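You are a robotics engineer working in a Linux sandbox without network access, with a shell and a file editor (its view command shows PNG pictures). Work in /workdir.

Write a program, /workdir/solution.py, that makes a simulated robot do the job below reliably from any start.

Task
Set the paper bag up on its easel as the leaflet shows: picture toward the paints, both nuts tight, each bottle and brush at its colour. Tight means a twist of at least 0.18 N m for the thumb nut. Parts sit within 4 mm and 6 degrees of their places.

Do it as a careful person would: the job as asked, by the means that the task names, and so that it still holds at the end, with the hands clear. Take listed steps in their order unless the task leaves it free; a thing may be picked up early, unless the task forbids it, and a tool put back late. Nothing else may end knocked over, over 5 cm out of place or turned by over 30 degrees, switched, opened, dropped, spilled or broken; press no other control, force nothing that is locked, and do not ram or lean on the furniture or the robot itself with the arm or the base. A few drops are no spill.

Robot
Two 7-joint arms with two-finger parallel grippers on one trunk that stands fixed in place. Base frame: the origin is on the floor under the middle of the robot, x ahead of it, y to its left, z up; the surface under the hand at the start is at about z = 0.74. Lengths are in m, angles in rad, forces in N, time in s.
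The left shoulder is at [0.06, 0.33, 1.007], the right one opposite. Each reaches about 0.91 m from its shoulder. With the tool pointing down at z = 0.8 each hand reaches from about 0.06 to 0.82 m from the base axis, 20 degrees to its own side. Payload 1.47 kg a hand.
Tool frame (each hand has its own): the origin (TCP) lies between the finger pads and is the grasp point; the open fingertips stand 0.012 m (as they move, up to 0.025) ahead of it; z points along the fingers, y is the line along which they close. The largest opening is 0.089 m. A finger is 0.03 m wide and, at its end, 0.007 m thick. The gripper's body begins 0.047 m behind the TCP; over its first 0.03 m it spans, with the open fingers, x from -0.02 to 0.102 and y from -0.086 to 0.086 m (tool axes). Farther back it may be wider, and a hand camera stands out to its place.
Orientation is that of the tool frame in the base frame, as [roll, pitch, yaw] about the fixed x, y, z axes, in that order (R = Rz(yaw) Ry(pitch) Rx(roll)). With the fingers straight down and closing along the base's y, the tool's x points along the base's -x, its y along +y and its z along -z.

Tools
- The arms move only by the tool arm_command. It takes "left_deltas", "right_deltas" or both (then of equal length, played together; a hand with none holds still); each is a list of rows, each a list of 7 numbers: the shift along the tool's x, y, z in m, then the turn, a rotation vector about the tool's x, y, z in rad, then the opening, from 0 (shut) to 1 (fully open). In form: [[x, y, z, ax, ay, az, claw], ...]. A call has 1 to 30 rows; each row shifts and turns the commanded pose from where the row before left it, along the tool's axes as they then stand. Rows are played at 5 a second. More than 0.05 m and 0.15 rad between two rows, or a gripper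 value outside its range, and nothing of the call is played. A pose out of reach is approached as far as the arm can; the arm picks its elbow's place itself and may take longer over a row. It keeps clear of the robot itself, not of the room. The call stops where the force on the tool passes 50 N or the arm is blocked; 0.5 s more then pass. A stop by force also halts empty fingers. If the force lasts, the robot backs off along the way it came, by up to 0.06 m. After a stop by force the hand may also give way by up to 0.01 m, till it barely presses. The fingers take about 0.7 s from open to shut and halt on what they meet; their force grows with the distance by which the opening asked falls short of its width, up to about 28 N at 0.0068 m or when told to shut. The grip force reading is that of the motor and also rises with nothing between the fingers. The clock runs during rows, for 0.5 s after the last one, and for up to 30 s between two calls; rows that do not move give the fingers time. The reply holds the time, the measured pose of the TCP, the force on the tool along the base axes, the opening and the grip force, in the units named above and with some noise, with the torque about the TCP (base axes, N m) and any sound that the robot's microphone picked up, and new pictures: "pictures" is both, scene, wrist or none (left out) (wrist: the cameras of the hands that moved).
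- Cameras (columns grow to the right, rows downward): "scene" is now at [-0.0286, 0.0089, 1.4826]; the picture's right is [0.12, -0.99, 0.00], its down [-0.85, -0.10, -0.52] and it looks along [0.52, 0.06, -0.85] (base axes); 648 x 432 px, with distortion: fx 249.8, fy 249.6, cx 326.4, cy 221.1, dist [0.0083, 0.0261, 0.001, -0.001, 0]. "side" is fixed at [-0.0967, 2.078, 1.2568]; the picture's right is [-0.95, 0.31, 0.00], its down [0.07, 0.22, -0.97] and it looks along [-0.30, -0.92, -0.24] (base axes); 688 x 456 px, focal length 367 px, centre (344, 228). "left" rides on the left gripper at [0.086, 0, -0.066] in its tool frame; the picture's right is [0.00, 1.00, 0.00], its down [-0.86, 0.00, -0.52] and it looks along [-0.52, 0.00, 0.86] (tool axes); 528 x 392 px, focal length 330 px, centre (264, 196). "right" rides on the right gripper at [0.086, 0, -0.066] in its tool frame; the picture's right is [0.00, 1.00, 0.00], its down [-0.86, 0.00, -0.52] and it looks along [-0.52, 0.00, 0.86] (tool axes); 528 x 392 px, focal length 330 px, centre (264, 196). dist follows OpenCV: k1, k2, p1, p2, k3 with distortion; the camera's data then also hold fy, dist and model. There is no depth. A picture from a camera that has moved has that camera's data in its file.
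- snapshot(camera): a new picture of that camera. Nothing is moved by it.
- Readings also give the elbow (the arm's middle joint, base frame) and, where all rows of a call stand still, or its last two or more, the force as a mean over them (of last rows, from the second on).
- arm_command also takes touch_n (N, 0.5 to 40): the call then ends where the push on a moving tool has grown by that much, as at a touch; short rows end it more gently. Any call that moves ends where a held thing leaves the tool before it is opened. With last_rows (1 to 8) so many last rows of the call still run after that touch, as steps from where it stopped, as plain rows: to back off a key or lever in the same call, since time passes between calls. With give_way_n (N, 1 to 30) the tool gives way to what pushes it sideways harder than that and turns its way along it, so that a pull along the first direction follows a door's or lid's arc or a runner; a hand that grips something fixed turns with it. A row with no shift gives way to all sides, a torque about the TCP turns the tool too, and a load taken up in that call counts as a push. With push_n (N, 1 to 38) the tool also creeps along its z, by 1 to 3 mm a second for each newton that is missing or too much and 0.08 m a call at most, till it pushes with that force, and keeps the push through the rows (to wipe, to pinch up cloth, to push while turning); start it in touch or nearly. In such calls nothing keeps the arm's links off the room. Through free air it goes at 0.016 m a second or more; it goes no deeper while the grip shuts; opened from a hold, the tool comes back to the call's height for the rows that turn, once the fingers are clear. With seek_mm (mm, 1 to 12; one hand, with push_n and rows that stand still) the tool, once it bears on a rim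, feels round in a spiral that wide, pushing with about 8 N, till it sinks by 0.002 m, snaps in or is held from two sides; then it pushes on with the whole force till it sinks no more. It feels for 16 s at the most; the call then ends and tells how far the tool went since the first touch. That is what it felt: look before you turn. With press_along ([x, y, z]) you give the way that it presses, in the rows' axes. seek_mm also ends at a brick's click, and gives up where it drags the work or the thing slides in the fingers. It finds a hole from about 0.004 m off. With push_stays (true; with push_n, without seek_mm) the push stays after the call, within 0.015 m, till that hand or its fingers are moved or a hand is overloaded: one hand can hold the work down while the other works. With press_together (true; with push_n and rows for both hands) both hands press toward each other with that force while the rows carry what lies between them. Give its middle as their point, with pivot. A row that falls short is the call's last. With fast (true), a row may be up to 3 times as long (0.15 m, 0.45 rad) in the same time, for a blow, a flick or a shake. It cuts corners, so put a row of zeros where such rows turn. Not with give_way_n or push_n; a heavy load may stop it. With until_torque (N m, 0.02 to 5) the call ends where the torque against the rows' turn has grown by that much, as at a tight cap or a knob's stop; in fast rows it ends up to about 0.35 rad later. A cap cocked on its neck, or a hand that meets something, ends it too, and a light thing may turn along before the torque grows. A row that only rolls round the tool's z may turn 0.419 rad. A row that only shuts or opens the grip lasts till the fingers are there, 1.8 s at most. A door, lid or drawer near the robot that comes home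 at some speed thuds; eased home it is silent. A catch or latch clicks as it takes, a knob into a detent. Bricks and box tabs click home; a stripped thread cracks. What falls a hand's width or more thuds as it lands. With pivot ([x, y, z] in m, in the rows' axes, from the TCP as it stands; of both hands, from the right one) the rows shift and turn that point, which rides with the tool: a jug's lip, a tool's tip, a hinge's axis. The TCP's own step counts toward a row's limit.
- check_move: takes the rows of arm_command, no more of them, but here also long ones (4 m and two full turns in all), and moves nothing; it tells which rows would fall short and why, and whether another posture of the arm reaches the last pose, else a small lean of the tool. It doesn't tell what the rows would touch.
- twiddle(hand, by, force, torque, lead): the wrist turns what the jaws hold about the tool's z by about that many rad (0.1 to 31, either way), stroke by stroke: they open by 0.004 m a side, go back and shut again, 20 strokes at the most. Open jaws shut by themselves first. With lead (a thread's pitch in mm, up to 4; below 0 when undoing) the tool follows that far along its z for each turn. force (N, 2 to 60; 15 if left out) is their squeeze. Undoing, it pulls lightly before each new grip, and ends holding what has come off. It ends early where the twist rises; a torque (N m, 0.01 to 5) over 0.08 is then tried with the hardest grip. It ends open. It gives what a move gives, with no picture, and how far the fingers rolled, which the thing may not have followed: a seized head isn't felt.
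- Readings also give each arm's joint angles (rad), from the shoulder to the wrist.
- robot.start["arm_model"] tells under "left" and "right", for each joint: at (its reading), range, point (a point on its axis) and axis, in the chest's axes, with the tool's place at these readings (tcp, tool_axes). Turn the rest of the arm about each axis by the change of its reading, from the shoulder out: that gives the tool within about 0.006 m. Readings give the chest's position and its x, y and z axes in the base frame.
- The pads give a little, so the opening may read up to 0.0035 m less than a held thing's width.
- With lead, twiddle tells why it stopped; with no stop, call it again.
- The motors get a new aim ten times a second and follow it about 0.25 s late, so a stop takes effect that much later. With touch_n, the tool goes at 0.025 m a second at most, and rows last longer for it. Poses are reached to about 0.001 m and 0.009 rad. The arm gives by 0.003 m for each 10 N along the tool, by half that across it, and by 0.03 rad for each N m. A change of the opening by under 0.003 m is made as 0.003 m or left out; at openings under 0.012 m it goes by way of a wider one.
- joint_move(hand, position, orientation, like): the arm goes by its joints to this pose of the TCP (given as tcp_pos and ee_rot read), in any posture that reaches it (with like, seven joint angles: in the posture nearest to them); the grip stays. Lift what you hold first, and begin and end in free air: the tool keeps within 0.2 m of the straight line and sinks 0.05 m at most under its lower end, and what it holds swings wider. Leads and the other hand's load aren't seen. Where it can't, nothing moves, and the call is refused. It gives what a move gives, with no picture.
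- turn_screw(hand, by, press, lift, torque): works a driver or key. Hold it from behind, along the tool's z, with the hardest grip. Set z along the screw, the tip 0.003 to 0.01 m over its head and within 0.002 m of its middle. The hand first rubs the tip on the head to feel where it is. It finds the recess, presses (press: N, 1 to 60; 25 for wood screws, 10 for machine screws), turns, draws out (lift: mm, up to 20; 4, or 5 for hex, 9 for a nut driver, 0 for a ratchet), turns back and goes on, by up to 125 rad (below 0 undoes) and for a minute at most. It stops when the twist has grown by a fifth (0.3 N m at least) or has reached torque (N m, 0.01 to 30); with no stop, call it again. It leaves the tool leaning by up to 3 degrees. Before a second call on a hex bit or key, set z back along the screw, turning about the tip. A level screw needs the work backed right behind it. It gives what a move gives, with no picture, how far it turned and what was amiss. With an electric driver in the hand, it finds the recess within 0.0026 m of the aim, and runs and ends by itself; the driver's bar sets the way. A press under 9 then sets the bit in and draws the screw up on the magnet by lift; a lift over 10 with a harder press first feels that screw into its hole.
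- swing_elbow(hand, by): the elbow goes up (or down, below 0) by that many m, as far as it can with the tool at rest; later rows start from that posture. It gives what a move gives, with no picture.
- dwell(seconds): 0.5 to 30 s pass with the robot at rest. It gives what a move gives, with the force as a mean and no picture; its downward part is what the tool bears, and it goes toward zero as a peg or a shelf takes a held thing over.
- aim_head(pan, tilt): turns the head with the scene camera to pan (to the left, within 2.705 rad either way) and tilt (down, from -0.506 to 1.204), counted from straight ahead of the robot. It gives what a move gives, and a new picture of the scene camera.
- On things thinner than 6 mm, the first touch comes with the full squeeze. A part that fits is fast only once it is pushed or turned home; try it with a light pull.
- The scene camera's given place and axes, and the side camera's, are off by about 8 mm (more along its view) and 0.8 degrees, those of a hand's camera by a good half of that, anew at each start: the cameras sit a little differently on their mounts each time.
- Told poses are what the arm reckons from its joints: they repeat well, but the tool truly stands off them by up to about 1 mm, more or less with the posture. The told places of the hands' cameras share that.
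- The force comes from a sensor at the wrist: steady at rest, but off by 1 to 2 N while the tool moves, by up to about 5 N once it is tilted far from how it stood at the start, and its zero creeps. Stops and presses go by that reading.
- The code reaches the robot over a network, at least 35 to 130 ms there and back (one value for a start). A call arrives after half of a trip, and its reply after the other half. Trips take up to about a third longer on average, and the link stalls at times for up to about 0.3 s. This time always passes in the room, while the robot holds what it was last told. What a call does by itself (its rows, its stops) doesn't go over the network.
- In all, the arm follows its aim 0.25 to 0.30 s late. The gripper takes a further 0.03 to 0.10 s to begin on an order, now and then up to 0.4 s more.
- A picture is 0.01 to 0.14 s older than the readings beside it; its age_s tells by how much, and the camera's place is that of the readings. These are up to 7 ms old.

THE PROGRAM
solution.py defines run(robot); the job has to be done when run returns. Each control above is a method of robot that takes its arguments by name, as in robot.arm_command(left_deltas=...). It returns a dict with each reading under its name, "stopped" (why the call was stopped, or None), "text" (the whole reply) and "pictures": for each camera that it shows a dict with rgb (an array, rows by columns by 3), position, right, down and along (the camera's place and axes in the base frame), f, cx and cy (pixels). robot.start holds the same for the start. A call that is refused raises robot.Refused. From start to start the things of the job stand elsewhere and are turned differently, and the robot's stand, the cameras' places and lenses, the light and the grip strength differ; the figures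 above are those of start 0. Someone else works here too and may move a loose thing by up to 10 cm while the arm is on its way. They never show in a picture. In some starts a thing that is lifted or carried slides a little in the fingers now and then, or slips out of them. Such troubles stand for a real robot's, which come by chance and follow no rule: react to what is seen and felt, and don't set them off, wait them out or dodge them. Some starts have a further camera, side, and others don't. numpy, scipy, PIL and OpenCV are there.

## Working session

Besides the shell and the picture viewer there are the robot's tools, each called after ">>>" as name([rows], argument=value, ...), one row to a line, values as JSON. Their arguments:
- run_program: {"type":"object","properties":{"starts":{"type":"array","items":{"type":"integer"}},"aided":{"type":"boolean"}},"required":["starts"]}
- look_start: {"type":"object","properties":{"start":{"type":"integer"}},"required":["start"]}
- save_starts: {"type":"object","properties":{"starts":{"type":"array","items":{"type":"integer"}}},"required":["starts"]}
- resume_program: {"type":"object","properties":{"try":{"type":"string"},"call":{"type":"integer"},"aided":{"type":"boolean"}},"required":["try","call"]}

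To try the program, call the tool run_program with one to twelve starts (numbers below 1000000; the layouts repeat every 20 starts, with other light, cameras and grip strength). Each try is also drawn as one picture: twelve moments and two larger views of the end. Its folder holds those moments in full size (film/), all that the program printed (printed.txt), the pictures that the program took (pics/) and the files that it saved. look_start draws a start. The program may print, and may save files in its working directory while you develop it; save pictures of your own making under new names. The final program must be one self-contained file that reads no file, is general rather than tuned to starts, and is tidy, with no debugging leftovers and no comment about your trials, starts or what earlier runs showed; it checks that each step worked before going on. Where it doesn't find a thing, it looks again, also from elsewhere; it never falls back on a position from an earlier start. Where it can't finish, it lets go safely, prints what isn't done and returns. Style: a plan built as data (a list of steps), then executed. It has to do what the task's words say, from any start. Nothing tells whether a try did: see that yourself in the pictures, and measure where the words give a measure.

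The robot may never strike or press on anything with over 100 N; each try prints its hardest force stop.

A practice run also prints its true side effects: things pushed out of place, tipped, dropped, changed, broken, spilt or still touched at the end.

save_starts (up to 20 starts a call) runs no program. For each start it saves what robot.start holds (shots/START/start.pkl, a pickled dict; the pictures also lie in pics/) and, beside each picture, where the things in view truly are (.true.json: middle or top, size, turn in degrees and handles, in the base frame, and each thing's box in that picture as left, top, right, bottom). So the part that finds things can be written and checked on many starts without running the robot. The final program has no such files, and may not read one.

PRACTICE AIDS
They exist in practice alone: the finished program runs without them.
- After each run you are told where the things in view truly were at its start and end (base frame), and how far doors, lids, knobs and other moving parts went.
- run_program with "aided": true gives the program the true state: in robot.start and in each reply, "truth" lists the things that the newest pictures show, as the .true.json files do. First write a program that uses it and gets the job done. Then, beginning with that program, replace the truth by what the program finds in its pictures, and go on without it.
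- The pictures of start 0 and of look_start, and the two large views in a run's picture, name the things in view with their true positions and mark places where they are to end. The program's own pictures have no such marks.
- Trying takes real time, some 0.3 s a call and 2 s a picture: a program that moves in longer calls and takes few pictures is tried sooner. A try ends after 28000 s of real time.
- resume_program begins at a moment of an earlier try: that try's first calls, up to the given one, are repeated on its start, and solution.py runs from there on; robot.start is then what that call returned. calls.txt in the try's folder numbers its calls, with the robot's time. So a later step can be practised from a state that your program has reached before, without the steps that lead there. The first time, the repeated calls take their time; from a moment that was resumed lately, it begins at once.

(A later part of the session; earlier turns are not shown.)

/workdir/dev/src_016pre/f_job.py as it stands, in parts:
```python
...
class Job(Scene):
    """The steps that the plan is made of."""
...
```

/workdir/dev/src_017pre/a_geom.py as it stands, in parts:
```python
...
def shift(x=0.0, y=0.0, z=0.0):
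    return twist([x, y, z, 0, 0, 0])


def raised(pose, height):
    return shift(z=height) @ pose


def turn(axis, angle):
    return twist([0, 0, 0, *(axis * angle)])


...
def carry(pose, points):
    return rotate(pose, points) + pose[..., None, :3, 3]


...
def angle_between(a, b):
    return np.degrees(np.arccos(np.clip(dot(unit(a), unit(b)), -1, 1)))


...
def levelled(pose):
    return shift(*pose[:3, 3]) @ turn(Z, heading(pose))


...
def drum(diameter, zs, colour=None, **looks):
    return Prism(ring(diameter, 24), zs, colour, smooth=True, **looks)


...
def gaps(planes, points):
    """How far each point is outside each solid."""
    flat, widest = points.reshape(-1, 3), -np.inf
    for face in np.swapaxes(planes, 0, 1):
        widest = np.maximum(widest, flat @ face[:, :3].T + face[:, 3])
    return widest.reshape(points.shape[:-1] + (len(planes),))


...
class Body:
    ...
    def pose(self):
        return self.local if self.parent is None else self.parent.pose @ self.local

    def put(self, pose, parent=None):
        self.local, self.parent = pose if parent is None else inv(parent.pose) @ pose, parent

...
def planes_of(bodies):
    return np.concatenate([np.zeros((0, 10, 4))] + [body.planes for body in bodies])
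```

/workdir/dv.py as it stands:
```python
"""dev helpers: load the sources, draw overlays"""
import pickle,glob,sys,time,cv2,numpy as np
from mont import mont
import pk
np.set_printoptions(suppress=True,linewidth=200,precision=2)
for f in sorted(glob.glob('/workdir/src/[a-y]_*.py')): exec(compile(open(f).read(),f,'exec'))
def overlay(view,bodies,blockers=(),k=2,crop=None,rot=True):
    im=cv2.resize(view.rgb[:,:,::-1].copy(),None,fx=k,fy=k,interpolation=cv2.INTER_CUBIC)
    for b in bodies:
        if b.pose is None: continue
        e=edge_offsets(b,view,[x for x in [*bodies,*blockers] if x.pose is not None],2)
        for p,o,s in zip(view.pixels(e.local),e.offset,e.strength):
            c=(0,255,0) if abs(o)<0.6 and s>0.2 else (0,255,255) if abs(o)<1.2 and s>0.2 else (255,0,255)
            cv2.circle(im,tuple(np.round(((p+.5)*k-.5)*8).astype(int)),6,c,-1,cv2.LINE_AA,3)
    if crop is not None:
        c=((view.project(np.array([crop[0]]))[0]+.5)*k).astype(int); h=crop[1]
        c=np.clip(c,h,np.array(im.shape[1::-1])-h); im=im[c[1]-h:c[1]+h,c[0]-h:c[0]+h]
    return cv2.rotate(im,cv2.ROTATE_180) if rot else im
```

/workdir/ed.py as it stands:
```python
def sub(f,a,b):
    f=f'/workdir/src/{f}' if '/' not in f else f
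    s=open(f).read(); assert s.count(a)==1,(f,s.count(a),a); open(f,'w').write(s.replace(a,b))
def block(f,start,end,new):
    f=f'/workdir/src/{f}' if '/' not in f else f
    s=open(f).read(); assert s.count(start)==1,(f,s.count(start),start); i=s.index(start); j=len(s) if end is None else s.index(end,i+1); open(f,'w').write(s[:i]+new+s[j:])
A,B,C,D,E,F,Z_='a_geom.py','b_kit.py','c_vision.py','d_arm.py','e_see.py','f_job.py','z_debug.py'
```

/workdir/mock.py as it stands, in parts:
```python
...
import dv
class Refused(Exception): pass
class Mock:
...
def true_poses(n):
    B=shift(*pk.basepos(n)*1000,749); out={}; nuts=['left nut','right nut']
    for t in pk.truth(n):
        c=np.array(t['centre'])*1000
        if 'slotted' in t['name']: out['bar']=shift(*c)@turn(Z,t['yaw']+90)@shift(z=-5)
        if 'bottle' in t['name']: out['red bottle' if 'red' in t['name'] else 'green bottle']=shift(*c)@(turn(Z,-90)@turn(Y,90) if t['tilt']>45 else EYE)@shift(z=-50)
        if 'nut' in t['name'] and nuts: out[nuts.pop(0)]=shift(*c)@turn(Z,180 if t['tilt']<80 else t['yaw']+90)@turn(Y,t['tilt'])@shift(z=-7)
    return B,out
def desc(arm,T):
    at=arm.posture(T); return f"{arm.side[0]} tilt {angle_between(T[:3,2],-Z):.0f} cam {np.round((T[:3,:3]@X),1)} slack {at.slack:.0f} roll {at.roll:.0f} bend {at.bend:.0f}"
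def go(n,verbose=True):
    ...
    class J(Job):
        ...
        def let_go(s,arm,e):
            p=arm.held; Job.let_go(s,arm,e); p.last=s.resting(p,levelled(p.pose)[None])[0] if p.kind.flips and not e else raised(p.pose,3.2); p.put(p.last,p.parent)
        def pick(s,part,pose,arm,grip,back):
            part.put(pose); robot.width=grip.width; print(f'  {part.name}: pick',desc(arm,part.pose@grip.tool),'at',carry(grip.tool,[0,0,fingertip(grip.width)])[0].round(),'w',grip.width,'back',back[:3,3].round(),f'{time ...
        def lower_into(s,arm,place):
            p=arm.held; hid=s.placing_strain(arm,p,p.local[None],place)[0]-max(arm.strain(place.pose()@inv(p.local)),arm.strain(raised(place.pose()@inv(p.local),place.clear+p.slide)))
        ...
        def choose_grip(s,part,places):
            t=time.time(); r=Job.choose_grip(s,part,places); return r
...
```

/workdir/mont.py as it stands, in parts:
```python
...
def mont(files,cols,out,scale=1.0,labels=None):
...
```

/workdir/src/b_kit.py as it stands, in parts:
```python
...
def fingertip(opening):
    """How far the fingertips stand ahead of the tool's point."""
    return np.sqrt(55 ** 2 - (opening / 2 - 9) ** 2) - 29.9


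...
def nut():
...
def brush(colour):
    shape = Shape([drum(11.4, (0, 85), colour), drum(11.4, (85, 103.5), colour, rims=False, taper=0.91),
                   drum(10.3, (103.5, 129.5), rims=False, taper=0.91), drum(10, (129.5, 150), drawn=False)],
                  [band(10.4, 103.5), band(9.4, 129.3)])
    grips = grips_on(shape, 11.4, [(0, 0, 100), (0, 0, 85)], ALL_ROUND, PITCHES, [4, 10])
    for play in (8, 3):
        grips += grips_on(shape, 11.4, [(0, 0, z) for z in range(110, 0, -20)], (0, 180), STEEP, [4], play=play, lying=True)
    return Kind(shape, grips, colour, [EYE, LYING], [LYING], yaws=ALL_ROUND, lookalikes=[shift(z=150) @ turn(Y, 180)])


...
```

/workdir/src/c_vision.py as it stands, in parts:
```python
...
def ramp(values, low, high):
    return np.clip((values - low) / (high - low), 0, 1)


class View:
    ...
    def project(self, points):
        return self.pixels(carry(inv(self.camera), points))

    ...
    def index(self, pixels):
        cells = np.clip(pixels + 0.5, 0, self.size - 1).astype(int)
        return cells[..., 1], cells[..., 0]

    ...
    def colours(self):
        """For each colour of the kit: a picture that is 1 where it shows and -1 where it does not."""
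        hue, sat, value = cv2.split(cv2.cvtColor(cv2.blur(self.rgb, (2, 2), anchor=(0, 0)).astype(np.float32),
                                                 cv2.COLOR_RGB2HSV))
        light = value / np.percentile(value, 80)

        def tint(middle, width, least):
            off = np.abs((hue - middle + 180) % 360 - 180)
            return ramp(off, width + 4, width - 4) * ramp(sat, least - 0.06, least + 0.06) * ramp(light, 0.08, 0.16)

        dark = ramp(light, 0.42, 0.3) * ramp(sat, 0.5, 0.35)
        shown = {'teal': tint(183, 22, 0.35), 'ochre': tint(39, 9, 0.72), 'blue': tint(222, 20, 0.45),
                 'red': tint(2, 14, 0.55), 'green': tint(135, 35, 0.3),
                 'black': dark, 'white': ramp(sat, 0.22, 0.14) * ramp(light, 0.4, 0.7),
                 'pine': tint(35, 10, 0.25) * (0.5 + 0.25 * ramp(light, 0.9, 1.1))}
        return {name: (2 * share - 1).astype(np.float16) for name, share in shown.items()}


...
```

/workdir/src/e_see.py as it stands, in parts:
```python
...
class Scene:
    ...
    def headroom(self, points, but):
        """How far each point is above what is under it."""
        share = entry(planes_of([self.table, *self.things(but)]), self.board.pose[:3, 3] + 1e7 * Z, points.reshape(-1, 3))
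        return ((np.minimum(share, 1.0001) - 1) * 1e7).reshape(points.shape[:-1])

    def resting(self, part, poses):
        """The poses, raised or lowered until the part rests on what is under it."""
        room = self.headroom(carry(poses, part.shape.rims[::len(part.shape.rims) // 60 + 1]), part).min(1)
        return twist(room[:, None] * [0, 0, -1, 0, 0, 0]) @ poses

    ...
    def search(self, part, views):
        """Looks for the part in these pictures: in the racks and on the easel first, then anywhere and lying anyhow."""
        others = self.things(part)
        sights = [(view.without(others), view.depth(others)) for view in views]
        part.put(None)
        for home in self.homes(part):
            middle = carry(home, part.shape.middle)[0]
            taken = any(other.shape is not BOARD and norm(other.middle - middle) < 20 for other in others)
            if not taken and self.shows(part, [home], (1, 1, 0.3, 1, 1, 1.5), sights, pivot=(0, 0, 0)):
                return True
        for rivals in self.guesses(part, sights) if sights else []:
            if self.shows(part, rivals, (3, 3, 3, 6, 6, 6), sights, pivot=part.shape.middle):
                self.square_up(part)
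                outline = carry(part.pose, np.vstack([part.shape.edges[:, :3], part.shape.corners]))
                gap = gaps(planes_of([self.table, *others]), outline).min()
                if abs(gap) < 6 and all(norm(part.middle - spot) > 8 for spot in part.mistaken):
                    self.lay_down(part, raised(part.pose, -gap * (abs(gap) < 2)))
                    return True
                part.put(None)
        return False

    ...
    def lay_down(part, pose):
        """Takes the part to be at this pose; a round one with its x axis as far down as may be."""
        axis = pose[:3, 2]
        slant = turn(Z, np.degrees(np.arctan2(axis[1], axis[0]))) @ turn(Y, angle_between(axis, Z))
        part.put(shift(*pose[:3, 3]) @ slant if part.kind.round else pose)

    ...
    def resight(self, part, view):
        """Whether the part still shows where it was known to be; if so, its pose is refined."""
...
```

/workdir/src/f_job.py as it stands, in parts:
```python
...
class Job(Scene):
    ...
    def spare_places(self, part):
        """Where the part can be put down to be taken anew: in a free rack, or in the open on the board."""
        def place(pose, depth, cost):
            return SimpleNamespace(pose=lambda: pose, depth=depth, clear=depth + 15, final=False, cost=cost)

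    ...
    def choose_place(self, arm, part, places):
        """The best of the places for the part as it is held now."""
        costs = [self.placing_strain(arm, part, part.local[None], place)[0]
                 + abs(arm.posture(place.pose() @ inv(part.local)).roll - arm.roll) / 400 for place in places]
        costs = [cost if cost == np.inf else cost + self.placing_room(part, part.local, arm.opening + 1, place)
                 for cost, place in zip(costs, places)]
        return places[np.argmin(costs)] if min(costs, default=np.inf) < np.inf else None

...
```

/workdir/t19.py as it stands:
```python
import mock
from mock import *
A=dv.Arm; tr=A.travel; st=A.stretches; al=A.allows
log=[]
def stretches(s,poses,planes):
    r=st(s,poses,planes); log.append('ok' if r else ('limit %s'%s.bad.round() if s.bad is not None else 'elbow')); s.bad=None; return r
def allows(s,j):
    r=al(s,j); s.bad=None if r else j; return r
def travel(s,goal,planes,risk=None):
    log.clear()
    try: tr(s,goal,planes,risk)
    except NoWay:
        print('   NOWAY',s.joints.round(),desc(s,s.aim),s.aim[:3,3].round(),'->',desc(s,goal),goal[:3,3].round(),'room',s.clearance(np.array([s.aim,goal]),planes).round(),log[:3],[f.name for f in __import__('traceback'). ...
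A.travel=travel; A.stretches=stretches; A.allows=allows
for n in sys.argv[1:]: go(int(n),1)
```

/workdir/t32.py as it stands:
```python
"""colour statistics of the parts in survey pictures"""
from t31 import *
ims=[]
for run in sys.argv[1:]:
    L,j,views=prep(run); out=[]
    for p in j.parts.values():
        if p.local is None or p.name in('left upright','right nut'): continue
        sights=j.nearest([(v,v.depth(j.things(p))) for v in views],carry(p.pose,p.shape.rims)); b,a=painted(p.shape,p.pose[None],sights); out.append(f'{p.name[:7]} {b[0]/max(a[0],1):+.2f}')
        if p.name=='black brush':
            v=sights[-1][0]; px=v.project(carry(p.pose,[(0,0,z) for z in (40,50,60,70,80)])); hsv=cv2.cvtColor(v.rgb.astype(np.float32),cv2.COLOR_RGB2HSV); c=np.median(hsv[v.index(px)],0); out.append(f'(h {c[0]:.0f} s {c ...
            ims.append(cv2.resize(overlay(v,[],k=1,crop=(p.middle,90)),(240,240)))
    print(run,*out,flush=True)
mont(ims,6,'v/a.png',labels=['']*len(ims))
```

View /workdir/v/a.png

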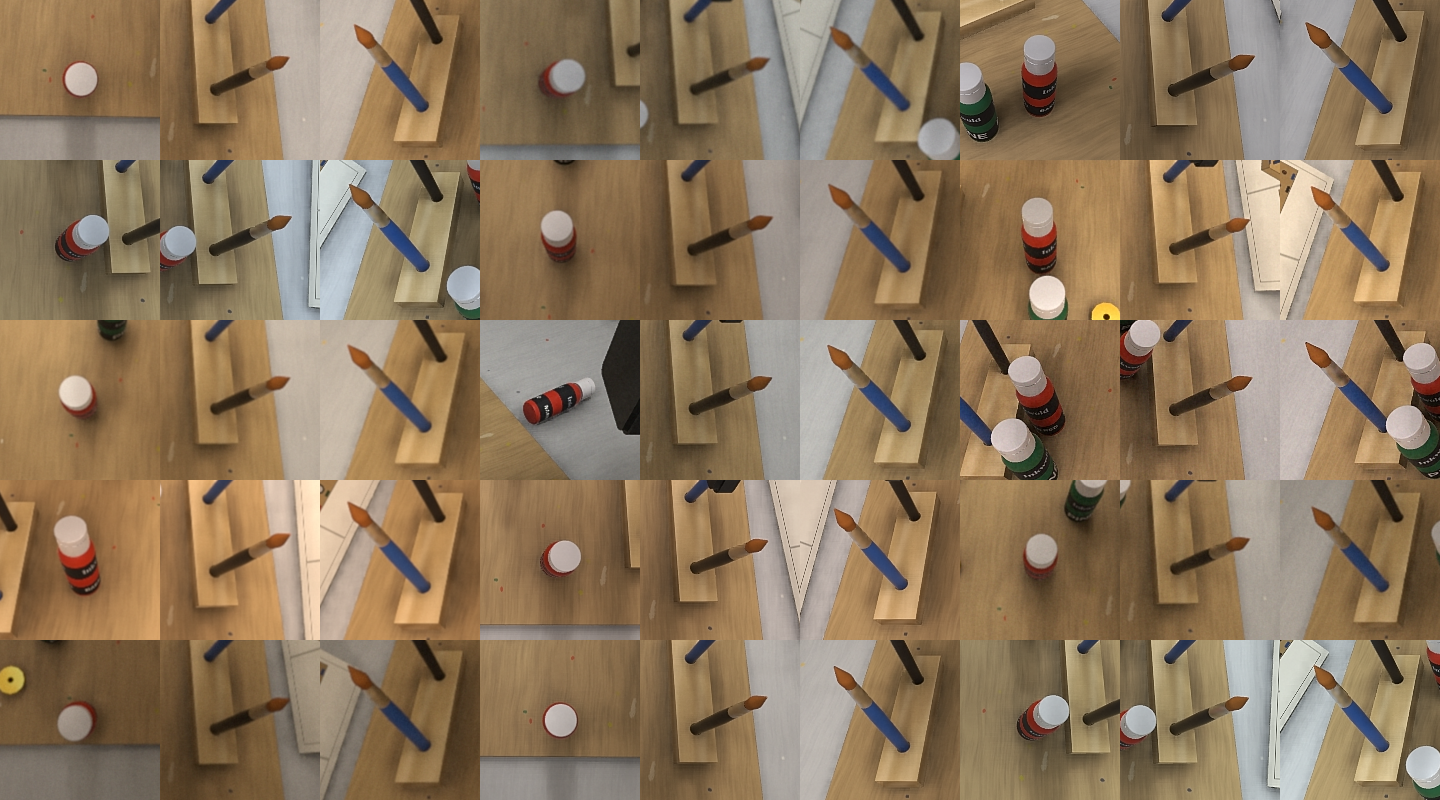

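```bash
cd /workdir && cat > /tmp/e5.py <<'E'
from ed import *
sub(C,"ramp(sat, 0.5, 0.35)","ramp(sat, 0.75, 0.6)")
sub(C,"'blue': tint(222, 20, 0.45)","'blue': tint(222, 20, 0.33)")
sub(C,"'green': tint(135, 35, 0.3)","'green': tint(125, 42, 0.28)")
sub(C,"'white': ramp(sat, 0.22, 0.14)","'white': ramp(sat, 0.28, 0.2)")
E
PYTHONPATH=. python /tmp/e5.py; python t32.py 015_start{100,101,103,107,112,116,117,118} 016_start{124,125,126,129,131} 012_start{0,3,7,18} > v/o1.txt 2>&1 & python t27.py 1 016_start125:339,341 016_start131:50 016_start126:99 > v/o2.txt 2>&1; wait; cat v/o1.txt v/o2.txt
```

```text
015_start100 right u -0.01 bag +0.06 bar +0.73 left nu +0.19 red bot +0.57 green b +0.51 black b +0.53 (h 31 s 0.52 l 0.25) blue br +0.17
015_start101 right u -0.01 bag +0.04 bar +0.69 left nu +0.57 red bot +0.58 green b +0.63 black b +0.42 (h 30 s 0.38 l 0.24) blue br +0.28
015_start103 right u -0.01 bag +0.06 bar +0.80 left nu +0.06 red bot +0.72 green b +0.64 black b +0.68 (h 32 s 0.44 l 0.22) blue br +0.44
015_start107 right u -0.01 bag +0.13 bar +0.78 left nu -0.20 red bot +0.76 green b +0.73 black b +0.56 (h 37 s 0.31 l 0.20) blue br +0.62
015_start112 right u -0.00 bag +0.06 bar +0.71 left nu +0.11 red bot +0.49 green b +0.39 black b +0.48 (h 30 s 0.53 l 0.23) blue br +0.16
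015_start116 right u -0.00 bag +0.04 bar +0.69 left nu +0.04 red bot +0.47 green b +0.52 black b +0.48 (h 31 s 0.49 l 0.25) blue br +0.16
015_start117 right u -0.00 bag +0.07 bar +0.74 left nu +0.04 red bot +0.39 green b +0.40 black b +0.40 (h 31 s 0.54 l 0.25) blue br +0.12
015_start118 right u -0.01 bag +0.04 bar +0.83 left nu +0.10 red bot +0.62 green b +0.68 black b +0.64 (h 32 s 0.45 l 0.24) blue br +0.44
016_start124 right u -0.01 bag +0.01 bar +0.75 left nu +0.20 red bot +0.65 green b +0.68 black b +0.68 (h 31 s 0.45 l 0.25) blue br +0.28
016_start125 right u -0.01 bag +0.02 bar +0.61 left nu +0.33 red bot +0.23 green b +0.35 black b +0.37 (h 28 s 0.56 l 0.26) blue br -0.00
016_start126 right u -0.01 bag +0.06 bar +0.78 left nu +0.00 red bot +0.50 green b +0.61 black b +0.53 (h 29 s 0.49 l 0.26) blue br +0.22
016_start129 right u -0.00 bag +0.05 bar +0.77 left nu +0.32 red bot +0.40 green b +0.61 black b +0.46 (h 31 s 0.49 l 0.25) blue br +0.17
016_start131 right u -0.00 bag -0.05 bar +0.60 left nu +0.34 red bot +0.41 green b +0.50 black b +0.32 (h 30 s 0.58 l 0.24) blue br +0.13
012_start0 right u -0.00 bag +0.01 bar +0.68 left nu +0.16 red bot +0.64 green b +0.59 black b +0.58 (h 30 s 0.49 l 0.23) blue br +0.29
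012_start3 right u -0.01 bag +0.11 bar +0.74 left nu +0.01 red bot +0.62 green b +0.70 black b +0.54 (h 29 s 0.42 l 0.26) blue br +0.31
012_start7 right u -0.01 bag +0.06 bar +0.80 left nu -0.28 red bot +0.69 green b +0.74 black b +0.55 (h 37 s 0.37 l 0.23) blue br +0.47
012_start18 right u -0.01 bag +0.03 bar +0.79 left nu -0.11 red bot +0.42 green b +0.64 black b +0.54 (h 32 s 0.37 l 0.22) blue br +0.59
       try [  84.9 -150.9    4. ] tilt 0/0 share 0.21 148 colour -0.66 644 -> -60
       try [-18.8 109.8  10. ] tilt 0/0 share 0.06 378 colour -0.95 1536 -> -225
       try [-0.2  1.4  0.7] tilt 0/0 share 0.67 327 colour 0.23 1266 -> 67
       try [-0.2  1.4  0.8] tilt 0/0 share 0.67 326 colour 0.24 1267 -> 67
       try [  0.1   1.5 -44.8] tilt 179/0 share 0.67 249 colour 0.26 1227 -> 56
016_start125 [338, 339] black brush [-0.2  1.4 -0. ] tilt 0/0 10s
       try [  84.7 -150.9    3.9] tilt 0/0 share 0.15 353 colour -0.85 1371 -> -170
       try [-19.2 110.5  10. ] tilt 1/0 share 0.07 408 colour -0.91 2055 -> -249
       try [0.2 1.3 0.8] tilt 1/0 share 0.69 728 colour 0.11 2701 -> 150
       try [0.2 1.3 0.8] tilt 1/0 share 0.70 718 colour 0.13 2700 -> 156
       try [  0.4   1.3 -45.5] tilt 180/0 share 0.67 580 colour 0.20 2505 -> 119
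016_start125 [338, 339, 340, 341] black brush [ 0.2  1.3 -0. ] tilt 0/0 16s
       try [-49.8 -45.1  73. ] tilt 0/90 share 0.26 272 colour -1.00 1142 -> -111
       try [ -49.7 -124.4   73. ] tilt 0/90 share 0.18 313 colour -1.00 1172 -> -147
       try [-154.    85.5   79. ] tilt 0/90 share 0.11 157 colour -1.00 883 -> -96
       try [-2.   0.7  0.4] tilt 91/90 share 0.85 494 colour 0.46 2232 -> 214
       try [-2.   0.7  0.4] tilt 91/90 share 0.85 494 colour 0.42 2230 -> 210
       try [-35.9  32.3   0.9] tilt 89/90 share 0.91 393 colour 0.53 1917 -> 202
016_start131 [49, 50] blue brush [-2.   0.7  1.1] tilt 91/90 10s
       try [ 45.7 233.6   9.8] tilt 0/0 share 0.26 156 colour -1.00 1341 -> -91
       try [ 0.7 -0.1 -1. ] tilt 1/0 share 0.82 919 colour 0.53 4267 -> 388
       try [ 0.7 -0.1 -1. ] tilt 1/0 share 0.82 919 colour 0.53 4267 -> 388
016_start126 [98, 99] green bottle [ 0.7 -0.1 -0.1] tilt 0/0 4s
```

```bash
cd /workdir && cat > t34.py <<'E'
from t31 import *
ims=[]
for run in sys.argv[1:]:
    L=Log(run)
    for e in L.vis:
        if e[2]=='resight' and 'brush' in e[3][0][1]:
            p,v=L.at(e); j=L.job; j.resight(p,v); hsv=cv2.cvtColor(v.rgb.astype(np.float32),cv2.COLOR_RGB2HSV); hsv[...,2]/=np.percentile(hsv[...,2],80)
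            print(run,[hsv[v.index(v.project(carry(p.pose,[(0,0,z)])))][0].round(2).tolist() for z in (115,133,138,143)])
            ims.append(cv2.resize(overlay(v,[p],k=3,crop=(carry(p.pose,(0,0,125))[0],150)),(300,300))); break
mont(ims,5,'v/a.png',labels=['']*len(ims))
E
python t34.py 015_start{100,101,103,107,112,116,117,118} 016_start{126,131}
```

```text
015_start100 [[30.0, 0.5, 0.7599999904632568], [25.600000381469727, 0.800000011920929, 0.5299999713897705], [25.709999084472656, 0.8199999928474426, 0.47999998927116394], [25.06999969482422, 0.8100000023841858, 0.4699999988079071]]
015_start101 [[34.290000915527344, 0.3799999952316284, 0.7599999904632568], [28.0, 0.7599999904632568, 0.6800000071525574], [27.889999389648438, 0.7200000286102295, 0.6700000166893005], [26.09000015258789, 0.7400000095367432, 0.6399999856948853]]
015_start103 [[33.459999084472656, 0.3799999952316284, 0.8700000047683716], [25.520000457763672, 0.7400000095367432, 0.7599999904632568], [25.90999984741211, 0.7300000190734863, 0.7799999713897705], [25.6200008392334, 0.7300000190734863, 0.7799999713897705]]
015_start107 [[37.060001373291016, 0.3100000023841858, 0.6700000166893005], [26.940000534057617, 0.7099999785423279, 0.4300000071525574], [27.170000076293945, 0.7099999785423279, 0.4699999988079071], [28.299999237060547, 0.7099999785423279, 0.4699999988079071]]
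015_start112 [[30.0, 0.5099999904632568, 0.699999988079071], [26.1299991607666, 0.8399999737739563, 0.5099999904632568], [25.709999084472656, 0.800000011920929, 0.49000000953674316], [25.559999465942383, 0.8199999928474426, 0.46000000834465027]]
015_start116 [[30.0, 0.4699999988079071, 0.7599999904632568], [26.25, 0.7599999904632568, 0.6800000071525574], [25.43000030517578, 0.7699999809265137, 0.6499999761581421], [24.270000457763672, 0.7900000214576721, 0.6100000143051147]]
015_start117 [[32.310001373291016, 0.5299999713897705, 0.7400000095367432], [25.15999984741211, 0.800000011920929, 0.5799999833106995], [25.709999084472656, 0.7900000214576721, 0.5299999713897705], [25.5, 0.8100000023841858, 0.49000000953674316]]
015_start118 [[35.09000015258789, 0.44999998807907104, 0.7099999785423279], [25.969999313354492, 0.7900000214576721, 0.5199999809265137], [25.420000076293945, 0.800000011920929, 0.44999998807907104], [26.540000915527344, 0.7599999904632568, 0.4099999964237213]]
016_start126 [[29.1200008392334, 0.47999998927116394, 0.7799999713897705], [24.739999771118164, 0.7900000214576721, 0.6800000071525574], [25.229999542236328, 0.7599999904632568, 0.6399999856948853], [25.059999465942383, 0.75, 0.5799999833106995]]
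016_start131 [[30.56999969482422, 0.49000000953674316, 0.8399999737739563], [24.149999618530273, 0.8100000023841858, 0.7799999713897705], [25.190000534057617, 0.8100000023841858, 0.7799999713897705], [25.190000534057617, 0.8100000023841858, 0.7799999713897705]]
```

View /workdir/v/a.png

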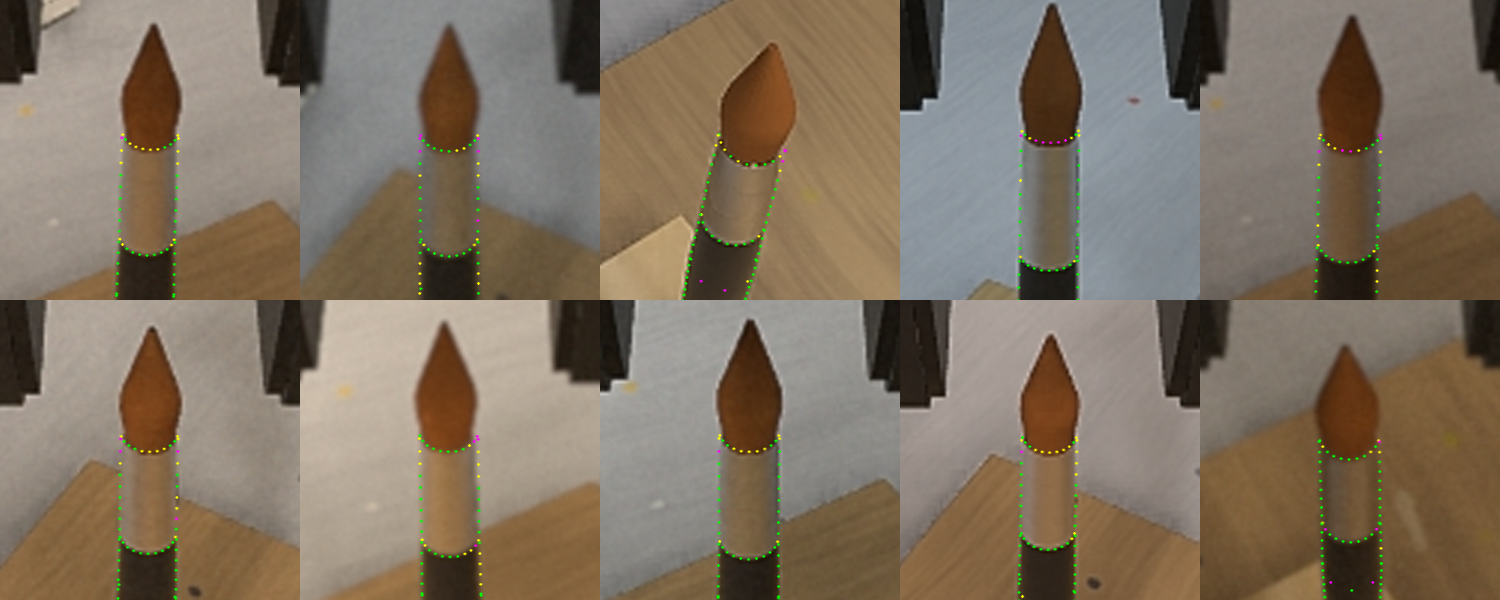

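```bash
cd /workdir && cat > /tmp/e6.py <<'E'
from ed import *
sub(B,"drum(10.3, (103.5, 129.5), rims=False, taper=0.91), drum(10, (129.5, 150), drawn=False)],","drum(10.3, (103.5, 129.5), rims=False, taper=0.91), drum(9.2, (129.5, 138), 'rust', rims=False),\n                   drum(9, (138, 150), 'rust', rims=False, taper=0.08)],")
sub(C,"'red': tint(2, 14, 0.55),","'red': tint(2, 14, 0.55), 'rust': tint(23, 8, 0.68),")
E
PYTHONPATH=. python /tmp/e6.py; python t34.py 015_start{100,101,103,107,112} >/dev/null & python t27.py 1 016_start125:339,341 016_start131:50; wait
```

```text
       try [  84.9 -150.9    4. ] tilt 0/0 share 0.21 148 colour -0.76 759 -> -66
       try [-18.7 109.3   9.9] tilt 1/0 share 0.05 431 colour -0.98 2599 -> -296
       try [-0.2  1.5  0.9] tilt 0/0 share 0.68 366 colour 0.26 1988 -> 87
       try [-0.2  1.5  0.9] tilt 0/0 share 0.68 365 colour 0.26 1988 -> 87
       try [ -1.8   3.2 -25.9] tilt 178/0 share 0.62 332 colour -0.19 1626 -> 27
016_start125 [338, 339] black brush [-0.2  1.5 -0. ] tilt 0/0 8s
       try [  84.8 -150.9    3.9] tilt 0/0 share 0.16 386 colour -0.90 1823 -> -197
       try [-19.  109.9  10. ] tilt 0/0 share 0.06 457 colour -0.96 3125 -> -320
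       try [0.3 1.3 0.6] tilt 0/0 share 0.69 824 colour 0.22 4123 -> 193
       try [0.3 1.3 0.6] tilt 0/0 share 0.69 824 colour 0.22 4123 -> 193
       try [  0.5   1.3 -45.7] tilt 180/0 share 0.68 584 colour 0.05 2960 -> 109
016_start125 [338, 339, 340, 341] black brush [ 0.3  1.3 -0. ] tilt 0/0 13s
       try [-49.7 -45.1  73. ] tilt 0/90 share 0.26 323 colour -1.00 1962 -> -155
       try [ -49.7 -124.5   73. ] tilt 0/90 share 0.16 370 colour -1.00 2074 -> -211
       try [-153.9   85.2   79. ] tilt 0/90 share 0.13 200 colour -1.00 1573 -> -137
       try [-2.7  1.2  0.6] tilt 90/90 share 0.84 544 colour 0.35 2735 -> 222
       try [-3.   1.6  0.7] tilt 90/90 share 0.84 547 colour 0.39 2701 -> 227
       try [-36.   32.3   0.9] tilt 89/90 share 0.91 393 colour 0.61 2132 -> 213
016_start131 [49, 50] blue brush [-3.   1.6  2.3] tilt 90/90 8s
```

View /workdir/v/a.png

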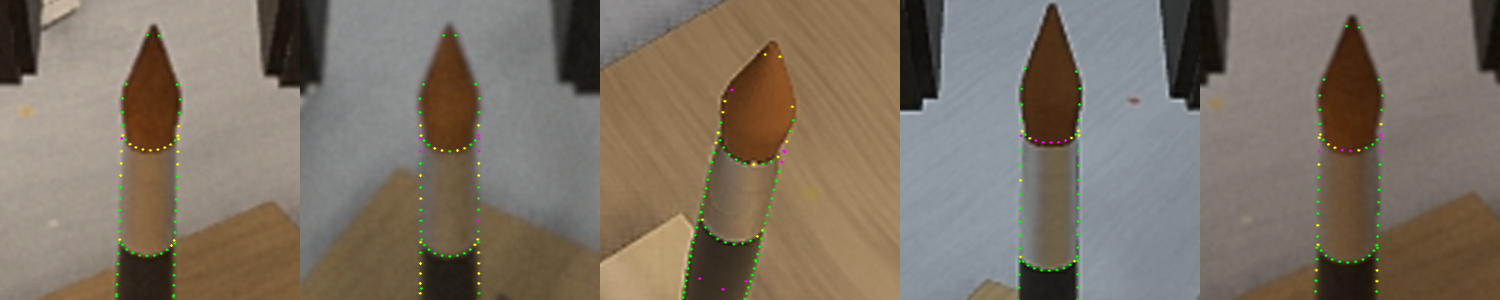

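```bash
cd /workdir && cat > /tmp/e7.py <<'E'
from ed import *
sub(E,'''                gap = gaps(planes_of([self.table, *others]), outline).min()
''','''                gap, room = gaps(planes_of([self.table, *others]), outline).min(), self.headroom(outline, part).min()
''')
sub(E,"-gap * (abs(gap) < 2)","-room * (abs(room) < 2)")
M='/workdir/mock.py'
sub(M,"turn(Z,180 if t['tilt']<80 else t['yaw']+90)@turn(Y,t['tilt'])@shift(z=-7)","turn(Z,180)@turn(Y,t['tilt'] or FLIP)@shift(z=-7)")
sub(M,"class Refused","import os; FLIP=int(os.environ.get('FLIP',0))\nclass Refused")
sub(M,"p.last=s.resting(p,levelled(p.pose)[None])[0] if p.kind.flips and not e else raised(p.pose,3.2); p.put(p.last,p.parent)",
"""p.last=s.resting(p,levelled(p.pose)[None])[0] if p.kind.flips and not e else raised(p.pose,3.2)
            if p.kind is nut() and not e:
                t=angle_between(p.pose[:3,2],Z); s.lay_down(p,p.pose); p.last=s.resting(p,(p.pose@shift(z=7)@turn(Y,(0 if t<70 else 90 if t<113 else 180)-t)@shift(z=-7))[None])[0]; print('      nut put at tilt',round(t))
            p.put(p.last,p.parent)""")
E
PYTHONPATH=. python /tmp/e7.py; (timeout 560 python t19.py 0 17 3 8 10 16 > v/m1.txt 2>&1 & FLIP=180 timeout 560 python t19.py 1 7 12 13 15 > v/m2.txt 2>&1; wait); grep -v "watch" v/m1.txt | grep -A1 -E "===|nut|start|NOWAY|Trying|done|set up" | cut -c1-200; echo; grep -v "watch" v/m2.txt | grep -A1 -E "===|nut|start|NOWAY|Trying|done|set up" | cut -c1-200
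```

```text
  left nut: pick l tilt 0 cam [ 0.9 -0.5  0. ] slack 124 roll 35 bend 46 at [0. 0. 4.] w 27 back [ -0.   0. -55.] 16s
   NOWAY [ 60. -33.   0. 145. -27.  39. -44.] r tilt 36 cam [-0.5  0.9  0. ] slack 331 roll -47 bend 40 [ 312.   10. 1059.] -> r tilt 0 cam [0.9 0.5 0. ] slack 223 roll -57 bend 91 [ 330. -470. 1120.]
      place l tilt 0 cam [ 0.9  0.5 -0. ] slack 193 roll 58 bend 70 final  0.6
--
  right nut: pick r tilt 10 cam [ 1.  -0.  -0.2] slack 503 roll 15 bend 40 at [ 2.  0. 14.] w 27 back [ -0.  -0. -55.] 22s
      place r tilt 100 cam [ 0.2  0.  -1. ] slack 350 roll -25 bend 89 final  3.1
--
The easel is set up.
start 0 robot time 848 calls 333 cpu 39 swings 0 jm 15 j2 57 limits set() elbow y rel -539
  right upright: pick l tilt 0 cam [-0. -1.  0.] slack 293 roll -83 bend 57 at [  0.   0. 157.] w 24 back [  0.   0. -68.] 1s
--
  left nut: pick l tilt 0 cam [0.5 0.9 0. ] slack 237 roll 121 bend 35 at [0. 0. 4.] w 27 back [  0.   0. -55.] 5s
      place l tilt 0 cam [-0.  1.  0.] slack 155 roll 115 bend 72 final  0.6
--
  right nut: pick l tilt 0 cam [ 1. -0.  0.] slack 123 roll 69 bend 46 at [ 5.  0. 14.] w 27 back [  0.   0. -55.] 9s
      place l tilt 90 cam [-0.  0. -1.] slack 279 roll -35 bend 72 final  1.2
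--
The easel is set up.
start 17 robot time 834 calls 331 cpu 23 swings 1 jm 10 j2 49 limits set() elbow y rel -525
  right upright: pick l tilt 0 cam [-0. -1.  0.] slack 249 roll -84 bend 57 at [  0.   0. 157.] w 24 back [  0.   0. -68.] 1s
--
  left nut: pick l tilt 17 cam [ 1.  -0.   0.3] slack 143 roll 88 bend 39 at [8. 0. 8.] w 27 back [  0.   0. -55.] 8s
      place l tilt 30 cam [-0.4  0.7 -0.5] slack 218 roll 119 bend 44 final  0.9
--
  right nut: pick r tilt 0 cam [ 0.9 -0.5  0. ] slack 406 roll 31 bend 25 at [0. 0. 4.] w 27 back [  0.   0. -55.] 13s
      place r tilt 0 cam [ 1. -0. -0.] slack 78 roll 31 bend 78 final  0.6
--
The easel is set up.
start 3 robot time 881 calls 348 cpu 30 swings 0 jm 12 j2 56 limits set() elbow y rel -539
  right upright: pick l tilt 40 cam [-0.  -0.8 -0.6] slack 93 roll -48 bend 82 at [ 0. 12. 96.] w 24 back [  0.   0. -85.] 1s
--
  left nut: pick r tilt 6 cam [ 1.  -0.  -0.1] slack 324 roll 5 bend 35 at [ 5.  0. 12.] w 27 back [  0.   0. -55.] 7s
      place r tilt 50 cam [-0.6  0.3 -0.8] slack 74 roll -84 bend 65 final  0.9
--
  right nut: pick r tilt 10 cam [0.  1.  0.2] slack 282 roll -122 bend 36 at [-0. -1.  4.] w 27 back [ -0.   0. -55.] 11s
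      place r tilt 10 cam [0.5 0.9 0.2] slack 70 roll -46 bend 70 final  0.8
--
The easel is set up.
start 8 robot time 915 calls 366 cpu 27 swings 1 jm 14 j2 64 limits set() elbow y rel -446
  right upright: pick l tilt 0 cam [-0. -1.  0.] slack 249 roll -84 bend 57 at [  0.   0. 157.] w 24 back [  0.   0. -68.] 1s
--
  left nut: pick l tilt 14 cam [ 1.  -0.   0.2] slack 86 roll 82 bend 47 at [7. 0. 9.] w 27 back [ -0.   0. -55.] 6s
      place l tilt 40 cam [-0.4  0.7 -0.6] slack 245 roll 104 bend 38 final  1.1
--
  right nut: pick r tilt 0 cam [ 0.9 -0.5  0. ] slack 433 roll 30 bend 24 at [0. 0. 4.] w 27 back [  0.   0. -55.] 10s
      place r tilt 0 cam [ 1. -0. -0.] slack 78 roll 31 bend 78 final  0.6
--
The easel is set up.
start 10 robot time 841 calls 331 cpu 24 swings 0 jm 12 j2 57 limits set() elbow y rel -540
  right upright: pick l tilt 10 cam [-0.  -1.   0.2] slack 250 roll -88 bend 56 at [ -0.  -3. 157.] w 24 back [  0.   0. -68.] 1s
--
  left nut: pick l tilt 0 cam [-0.9 -0.5  0. ] slack 81 roll -94 bend 53 at [0. 0. 4.] w 27 back [ -0.   0. -55.] 5s
      place l tilt 0 cam [-0.5 -0.9 -0. ] slack 97 roll -93 bend 76 final  0.6
--
  right nut: pick r tilt 23 cam [ 0.9 -0.3 -0.1] slack 422 roll -32 bend 37 at [ 4. -2. 12.] w 27 back [  0.   0. -55.] 10s
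      place r tilt 50 cam [-0.6  0.3 -0.8] slack 198 roll -76 bend 59 final  0.9
--
The easel is set up.
start 16 robot time 849 calls 332 cpu 23 swings 0 jm 14 j2 55 limits set() elbow y rel -421

  left nut: pick r tilt 0 cam [ 0.9 -0.5  0. ] slack 262 roll 36 bend 32 at [ 0.  0. 12.] w 27 back [  0.  -0. -55.] 25s
      place r tilt 0 cam [ 1. -0.  0.] slack 275 roll 30 bend 34 SPARE HIDDEN 0.2
      nut put at tilt 180
  left nut: pick r tilt 0 cam [ 1.  -0.2  0. ] slack 276 roll 41 bend 31 at [-0.  0. 12.] w 27 back [  0.  -0. -55.] 45s
      place r tilt 0 cam [1. 0. 0.] slack 275 roll 30 bend 34 SPARE HIDDEN 0.2
      nut put at tilt 180
  left nut: pick r tilt 0 cam [ 1.  -0.2  0. ] slack 276 roll 42 bend 31 at [-0.  0. 12.] w 27 back [  0.  -0. -55.] 64s
      place r tilt 0 cam [1. 0. 0.] slack 275 roll 30 bend 34 SPARE HIDDEN 0.2
      nut put at tilt 180
  left nut: pick r tilt 0 cam [ 1.  -0.2  0. ] slack 276 roll 44 bend 31 at [-0.  0. 12.] w 27 back [  0.  -0. -55.] 83s
      place r tilt 0 cam [1. 0. 0.] slack 275 roll 30 bend 34 SPARE HIDDEN 0.2
      nut put at tilt 180
  left nut: pick r tilt 0 cam [1.  0.2 0. ] slack 276 roll 16 bend 31 at [-0.  0. 12.] w 27 back [  0.  -0. -55.] 102s
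      place r tilt 0 cam [1. 0. 0.] slack 275 roll 30 bend 34 SPARE HIDDEN 0.2
      nut put at tilt 180
Trying to screw on the left nut: the left nut is not in its place
  left nut: pick r tilt 0 cam [1.  0.1 0. ] slack 276 roll 23 bend 31 at [-0.  0. 12.] w 27 back [  0.   0. -55.] 122s
      place r tilt 0 cam [1. 0. 0.] slack 275 roll 30 bend 34 SPARE HIDDEN 0.2
      nut put at tilt 180
  left nut: pick r tilt 0 cam [1.  0.1 0. ] slack 276 roll 24 bend 31 at [-0.  0. 12.] w 27 back [  0.  -0. -55.] 140s
      place r tilt 0 cam [1. 0. 0.] slack 275 roll 30 bend 34 SPARE HIDDEN 0.2
      nut put at tilt 180
  left nut: pick r tilt 0 cam [1.  0.1 0. ] slack 276 roll 24 bend 31 at [-0.  0. 12.] w 27 back [  0.   0. -55.] 160s
      place r tilt 0 cam [1. 0. 0.] slack 275 roll 30 bend 34 SPARE HIDDEN 0.2
      nut put at tilt 180
  left nut: pick r tilt 0 cam [1.  0.1 0. ] slack 276 roll 24 bend 31 at [-0.  0. 12.] w 27 back [  0.  -0. -55.] 177s
      place r tilt 0 cam [1. 0. 0.] slack 275 roll 30 bend 34 SPARE HIDDEN 0.2
      nut put at tilt 180
  left nut: pick r tilt 0 cam [1.  0.1 0. ] slack 276 roll 26 bend 31 at [-0.  0. 12.] w 27 back [  0.  -0. -55.] 193s
      place r tilt 0 cam [1. 0. 0.] slack 275 roll 30 bend 34 SPARE HIDDEN 0.2
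      nut put at tilt 180
Trying to screw on the left nut: the left nut is not in its place
  left nut: pick r tilt 0 cam [1.  0.1 0. ] slack 276 roll 24 bend 31 at [-0.  0. 12.] w 27 back [  0.   0. -55.] 210s
      place r tilt 0 cam [1. 0. 0.] slack 275 roll 30 bend 34 SPARE HIDDEN 0.2
      nut put at tilt 180
  left nut: pick r tilt 0 cam [1.  0.1 0. ] slack 276 roll 26 bend 31 at [-0.  0. 12.] w 27 back [  0.  -0. -55.] 226s
      place r tilt 0 cam [1. 0. 0.] slack 275 roll 30 bend 34 SPARE HIDDEN 0.2
      nut put at tilt 180
  left nut: pick r tilt 0 cam [1.  0.1 0. ] slack 276 roll 24 bend 31 at [-0.  0. 12.] w 27 back [  0.   0. -55.] 242s
      place r tilt 0 cam [1. 0. 0.] slack 275 roll 30 bend 34 SPARE HIDDEN 0.2
      nut put at tilt 180
  left nut: pick r tilt 0 cam [1.  0.1 0. ] slack 276 roll 24 bend 31 at [-0.  0. 12.] w 27 back [  0.   0. -55.] 258s
      place r tilt 0 cam [1. 0. 0.] slack 275 roll 30 bend 34 SPARE HIDDEN 0.2
      nut put at tilt 180
  left nut: pick r tilt 0 cam [1.  0.1 0. ] slack 276 roll 26 bend 31 at [-0.  0. 12.] w 27 back [  0.   0. -55.] 275s
      place r tilt 0 cam [1. 0. 0.] slack 275 roll 30 bend 34 SPARE HIDDEN 0.2
      nut put at tilt 180
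Trying to screw on the left nut: the left nut is not in its place
  left nut: pick r tilt 0 cam [1.  0.1 0. ] slack 276 roll 24 bend 31 at [-0.  0. 12.] w 27 back [  0.   0. -55.] 292s
      place r tilt 0 cam [1. 0. 0.] slack 275 roll 30 bend 34 SPARE HIDDEN 0.2
      nut put at tilt 180
  left nut: pick r tilt 0 cam [1.  0.1 0. ] slack 276 roll 24 bend 31 at [-0.  0. 12.] w 27 back [  0.   0. -55.] 308s
      place r tilt 0 cam [1. 0. 0.] slack 275 roll 30 bend 34 SPARE HIDDEN 0.2
      nut put at tilt 180
  left nut: pick r tilt 0 cam [1.  0.1 0. ] slack 276 roll 24 bend 31 at [-0.  0. 12.] w 27 back [  0.   0. -55.] 325s
      place r tilt 0 cam [1. 0. 0.] slack 275 roll 30 bend 34 SPARE HIDDEN 0.2
      nut put at tilt 180
  left nut: pick r tilt 0 cam [1.  0.1 0. ] slack 276 roll 24 bend 31 at [-0.  0. 12.] w 27 back [  0.   0. -55.] 342s
      place r tilt 0 cam [1. 0. 0.] slack 275 roll 30 bend 34 SPARE HIDDEN 0.2
      nut put at tilt 180
  left nut: pick r tilt 0 cam [1.  0.1 0. ] slack 276 roll 24 bend 31 at [-0.  0. 12.] w 27 back [  0.  -0. -55.] 358s
      place r tilt 0 cam [1. 0. 0.] slack 275 roll 30 bend 34 SPARE HIDDEN 0.2
      nut put at tilt 180
Trying to screw on the left nut: the left nut is not in its place
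  left nut: pick r tilt 0 cam [1.  0.1 0. ] slack 276 roll 24 bend 31 at [-0.  0. 12.] w 27 back [  0.   0. -55.] 375s
      place r tilt 0 cam [1. 0. 0.] slack 275 roll 30 bend 34 SPARE HIDDEN 0.2
      nut put at tilt 180
  left nut: pick r tilt 0 cam [1.  0.1 0. ] slack 276 roll 24 bend 31 at [-0.  0. 12.] w 27 back [  0.  -0. -55.] 391s
      place r tilt 0 cam [1. 0. 0.] slack 275 roll 30 bend 34 SPARE HIDDEN 0.2
      nut put at tilt 180
  left nut: pick r tilt 0 cam [1.  0.1 0. ] slack 276 roll 24 bend 31 at [-0.  0. 12.] w 27 back [  0.  -0. -55.] 408s
      place r tilt 0 cam [1. 0. 0.] slack 275 roll 30 bend 34 SPARE HIDDEN 0.2
      nut put at tilt 180
  left nut: pick r tilt 0 cam [1.  0.1 0. ] slack 276 roll 24 bend 31 at [-0.  0. 12.] w 27 back [  0.   0. -55.] 424s
      place r tilt 0 cam [1. 0. 0.] slack 275 roll 30 bend 34 SPARE HIDDEN 0.2
      nut put at tilt 180
  left nut: pick r tilt 0 cam [1.  0.1 0. ] slack 276 roll 24 bend 31 at [-0.  0. 12.] w 27 back [  0.   0. -55.] 440s
      place r tilt 0 cam [1. 0. 0.] slack 275 roll 30 bend 34 SPARE HIDDEN 0.2
      nut put at tilt 180
Trying to screw on the left nut: the left nut is not in its place
  right nut: pick r tilt 0 cam [ 0.5 -0.9  0. ] slack 315 roll 44 bend 29 at [ 0.  0. 12.] w 27 back [  0.   0. -55.] 448s
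      place r tilt 0 cam [ 1. -0.  0.] slack 275 roll 30 bend 34 SPARE HIDDEN 0.2
      nut put at tilt 180
  right nut: pick r tilt 0 cam [ 1.  -0.1  0. ] slack 276 roll 36 bend 31 at [-0.  0. 12.] w 27 back [ -0.  -0. -55.] 459s
      place r tilt 0 cam [1. 0. 0.] slack 275 roll 30 bend 34 SPARE HIDDEN 0.2
      nut put at tilt 180
  right nut: pick r tilt 0 cam [ 1.  -0.1  0. ] slack 276 roll 35 bend 31 at [-0.  0. 12.] w 27 back [  0.   0. -55.] 470s
      place r tilt 0 cam [1. 0. 0.] slack 275 roll 30 bend 34 SPARE HIDDEN 0.2
      nut put at tilt 180
  right nut: pick r tilt 0 cam [ 1.  -0.1  0. ] slack 276 roll 34 bend 31 at [-0.  0. 12.] w 27 back [  0.   0. -55.] 480s
      place r tilt 0 cam [1. 0. 0.] slack 275 roll 30 bend 34 SPARE HIDDEN 0.2
      nut put at tilt 180
  right nut: pick r tilt 0 cam [ 1.  -0.1  0. ] slack 276 roll 34 bend 31 at [-0.  0. 12.] w 27 back [  0.  -0. -55.] 490s
```

```bash
cd /workdir && for r in 015_start100 015_start117; do echo == $r; grep -E "pick|lower_into|confirm|!!|tighten" $(find runs/$r -name dbg.txt) | grep -i nut | cut -c1-190; done; cat > t35.py <<'E'
"""flip feasibility of an upside-down nut"""
from mock import *
for n in map(int,sys.argv[1:]):
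    robot=Mock(n); B,poses=true_poses(n); j=Job(robot); j.base.put(B); j.board.put(B); j.keep_out=j.keep_out[1:]
    for p in j.parts.values(): p.put(B@p.place,j.base) if p.place[0,3]>0 else p.put(B@p.racks[0] if p.racks else poses[p.name])
    p=j.parts['left nut']
    for at in ((-130,-200),(-120,60)):
        p.put(B@shift(*at,14)@turn(Y,180)); places=j.spare_places(p)
        for tilt in (90,100,110):
            pl=[x for x in places if abs(angle_between(x.pose()[:3,2],Z)-tilt)<1]; t=time.time(); c=j.choose_grip(p,pl)
            if c:
                start,arm,grip,back=c; p0=p.local; p.local=inv(grip.tool); arm.opening=26; x=j.choose_place(arm,p,pl); p.local=p0
                print(n,at,tilt,desc(arm,start@grip.tool),carry(grip.tool,[0,0,fingertip(27)])[0].round(),'cost %.1f'%grip.cost,'->',desc(arm,x.pose()@grip.tool),f'{time.time()-t:.0f}s')
            else: print(n,at,tilt,len(pl),None)
E
python t35.py 1 7 12
```

```text
== 015_start100
[ 297.6 #184]  tighten left nut
[ 297.6 #184]    pick left nut left tilt 0 cam [ 0.9 -0.5  0. ] slack 124 roll 34 bend 47 at [0. 0. 4.]
[ 321.4 #195]    lower_into left nut left tilt 0 cam [ 0.9  0.5 -0. ] slack 203 roll 58 bend 67 final True at [ 34.22  72.77 217.     0.     0.01  60.  ]
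[ 349.9 #218]    confirm -> True left nut cpu 1.3
[ 426.9 #250]  tighten left nut
[ 445.5 #260]  tighten left nut
[ 519.1 #295]   confirm -> True left nut cpu 0.7
[ 519.1 #295]  tighten right nut
[ 519.1 #295]    pick right nut left tilt 32 cam [-0.8 -0.1 -0.5] slack 99 roll -61 bend 57 at [-4.  0. 13.]
[ 524.2 #304]  tighten right nut
[ 524.2 #304]    pick right nut left tilt 32 cam [-0.8 -0.1 -0.5] slack 99 roll -61 bend 57 at [-4.  0. 13.]
[ 524.2 #312]  tighten right nut
[ 524.2 #312]    pick right nut left tilt 32 cam [-0.8 -0.1 -0.5] slack 99 roll -61 bend 57 at [-4.  0. 13.]
== 015_start117
[ 313.4 #199]  tighten left nut
[ 313.4 #199]    pick left nut left tilt 0 cam [-0.5 -0.9  0. ] slack 237 roll -59 bend 35 at [0. 0. 4.]
[ 332.2 #209]    lower_into left nut left tilt 0 cam [-0. -1.  0.] slack 165 roll -65 bend 69 final True at [ 34.15  73.73 217.     0.     0.    30.  ]
[ 356.9 #228]    confirm -> True left nut cpu 1.2
[ 420.4 #252]  tighten left nut
[ 489.1 #281]  tighten left nut
[ 495.2 #283]  tighten right nut
[ 495.2 #283]    pick right nut left tilt 33 cam [0.8 0.  0.5] slack 141 roll 116 bend 47 at [-4.  0. 13.]
[ 499.3 #292]  tighten right nut
[ 499.3 #292]    pick right nut left tilt 33 cam [0.8 0.  0.5] slack 141 roll 116 bend 47 at [-4.  0. 13.]
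[ 503.8 #301]  tighten right nut
[ 503.8 #301]    pick right nut left tilt 33 cam [0.8 0.  0.5] slack 141 roll 116 bend 47 at [-4.  0. 13.]
1 (-130, -200) 90 12 None
1 (-130, -200) 100 12 None
1 (-130, -200) 110 0 None
1 (-120, 60) 90 12 None
1 (-120, 60) 100 l tilt 0 cam [-0.9 -0.5  0. ] slack 180 roll -106 bend 40 [-7.  0. 10.] cost 3.4 -> l tilt 80 cam [0.2 0.  1. ] slack 203 roll 159 bend 74 5s
1 (-120, 60) 110 0 None
7 (-130, -200) 90 12 None
7 (-130, -200) 100 12 None
7 (-130, -200) 110 0 None
7 (-120, 60) 90 12 None
7 (-120, 60) 100 12 None
7 (-120, 60) 110 0 None
12 (-130, -200) 90 12 None
12 (-130, -200) 100 12 None
12 (-130, -200) 110 0 None
12 (-120, 60) 90 12 None
12 (-120, 60) 100 12 None
12 (-120, 60) 110 0 None
```

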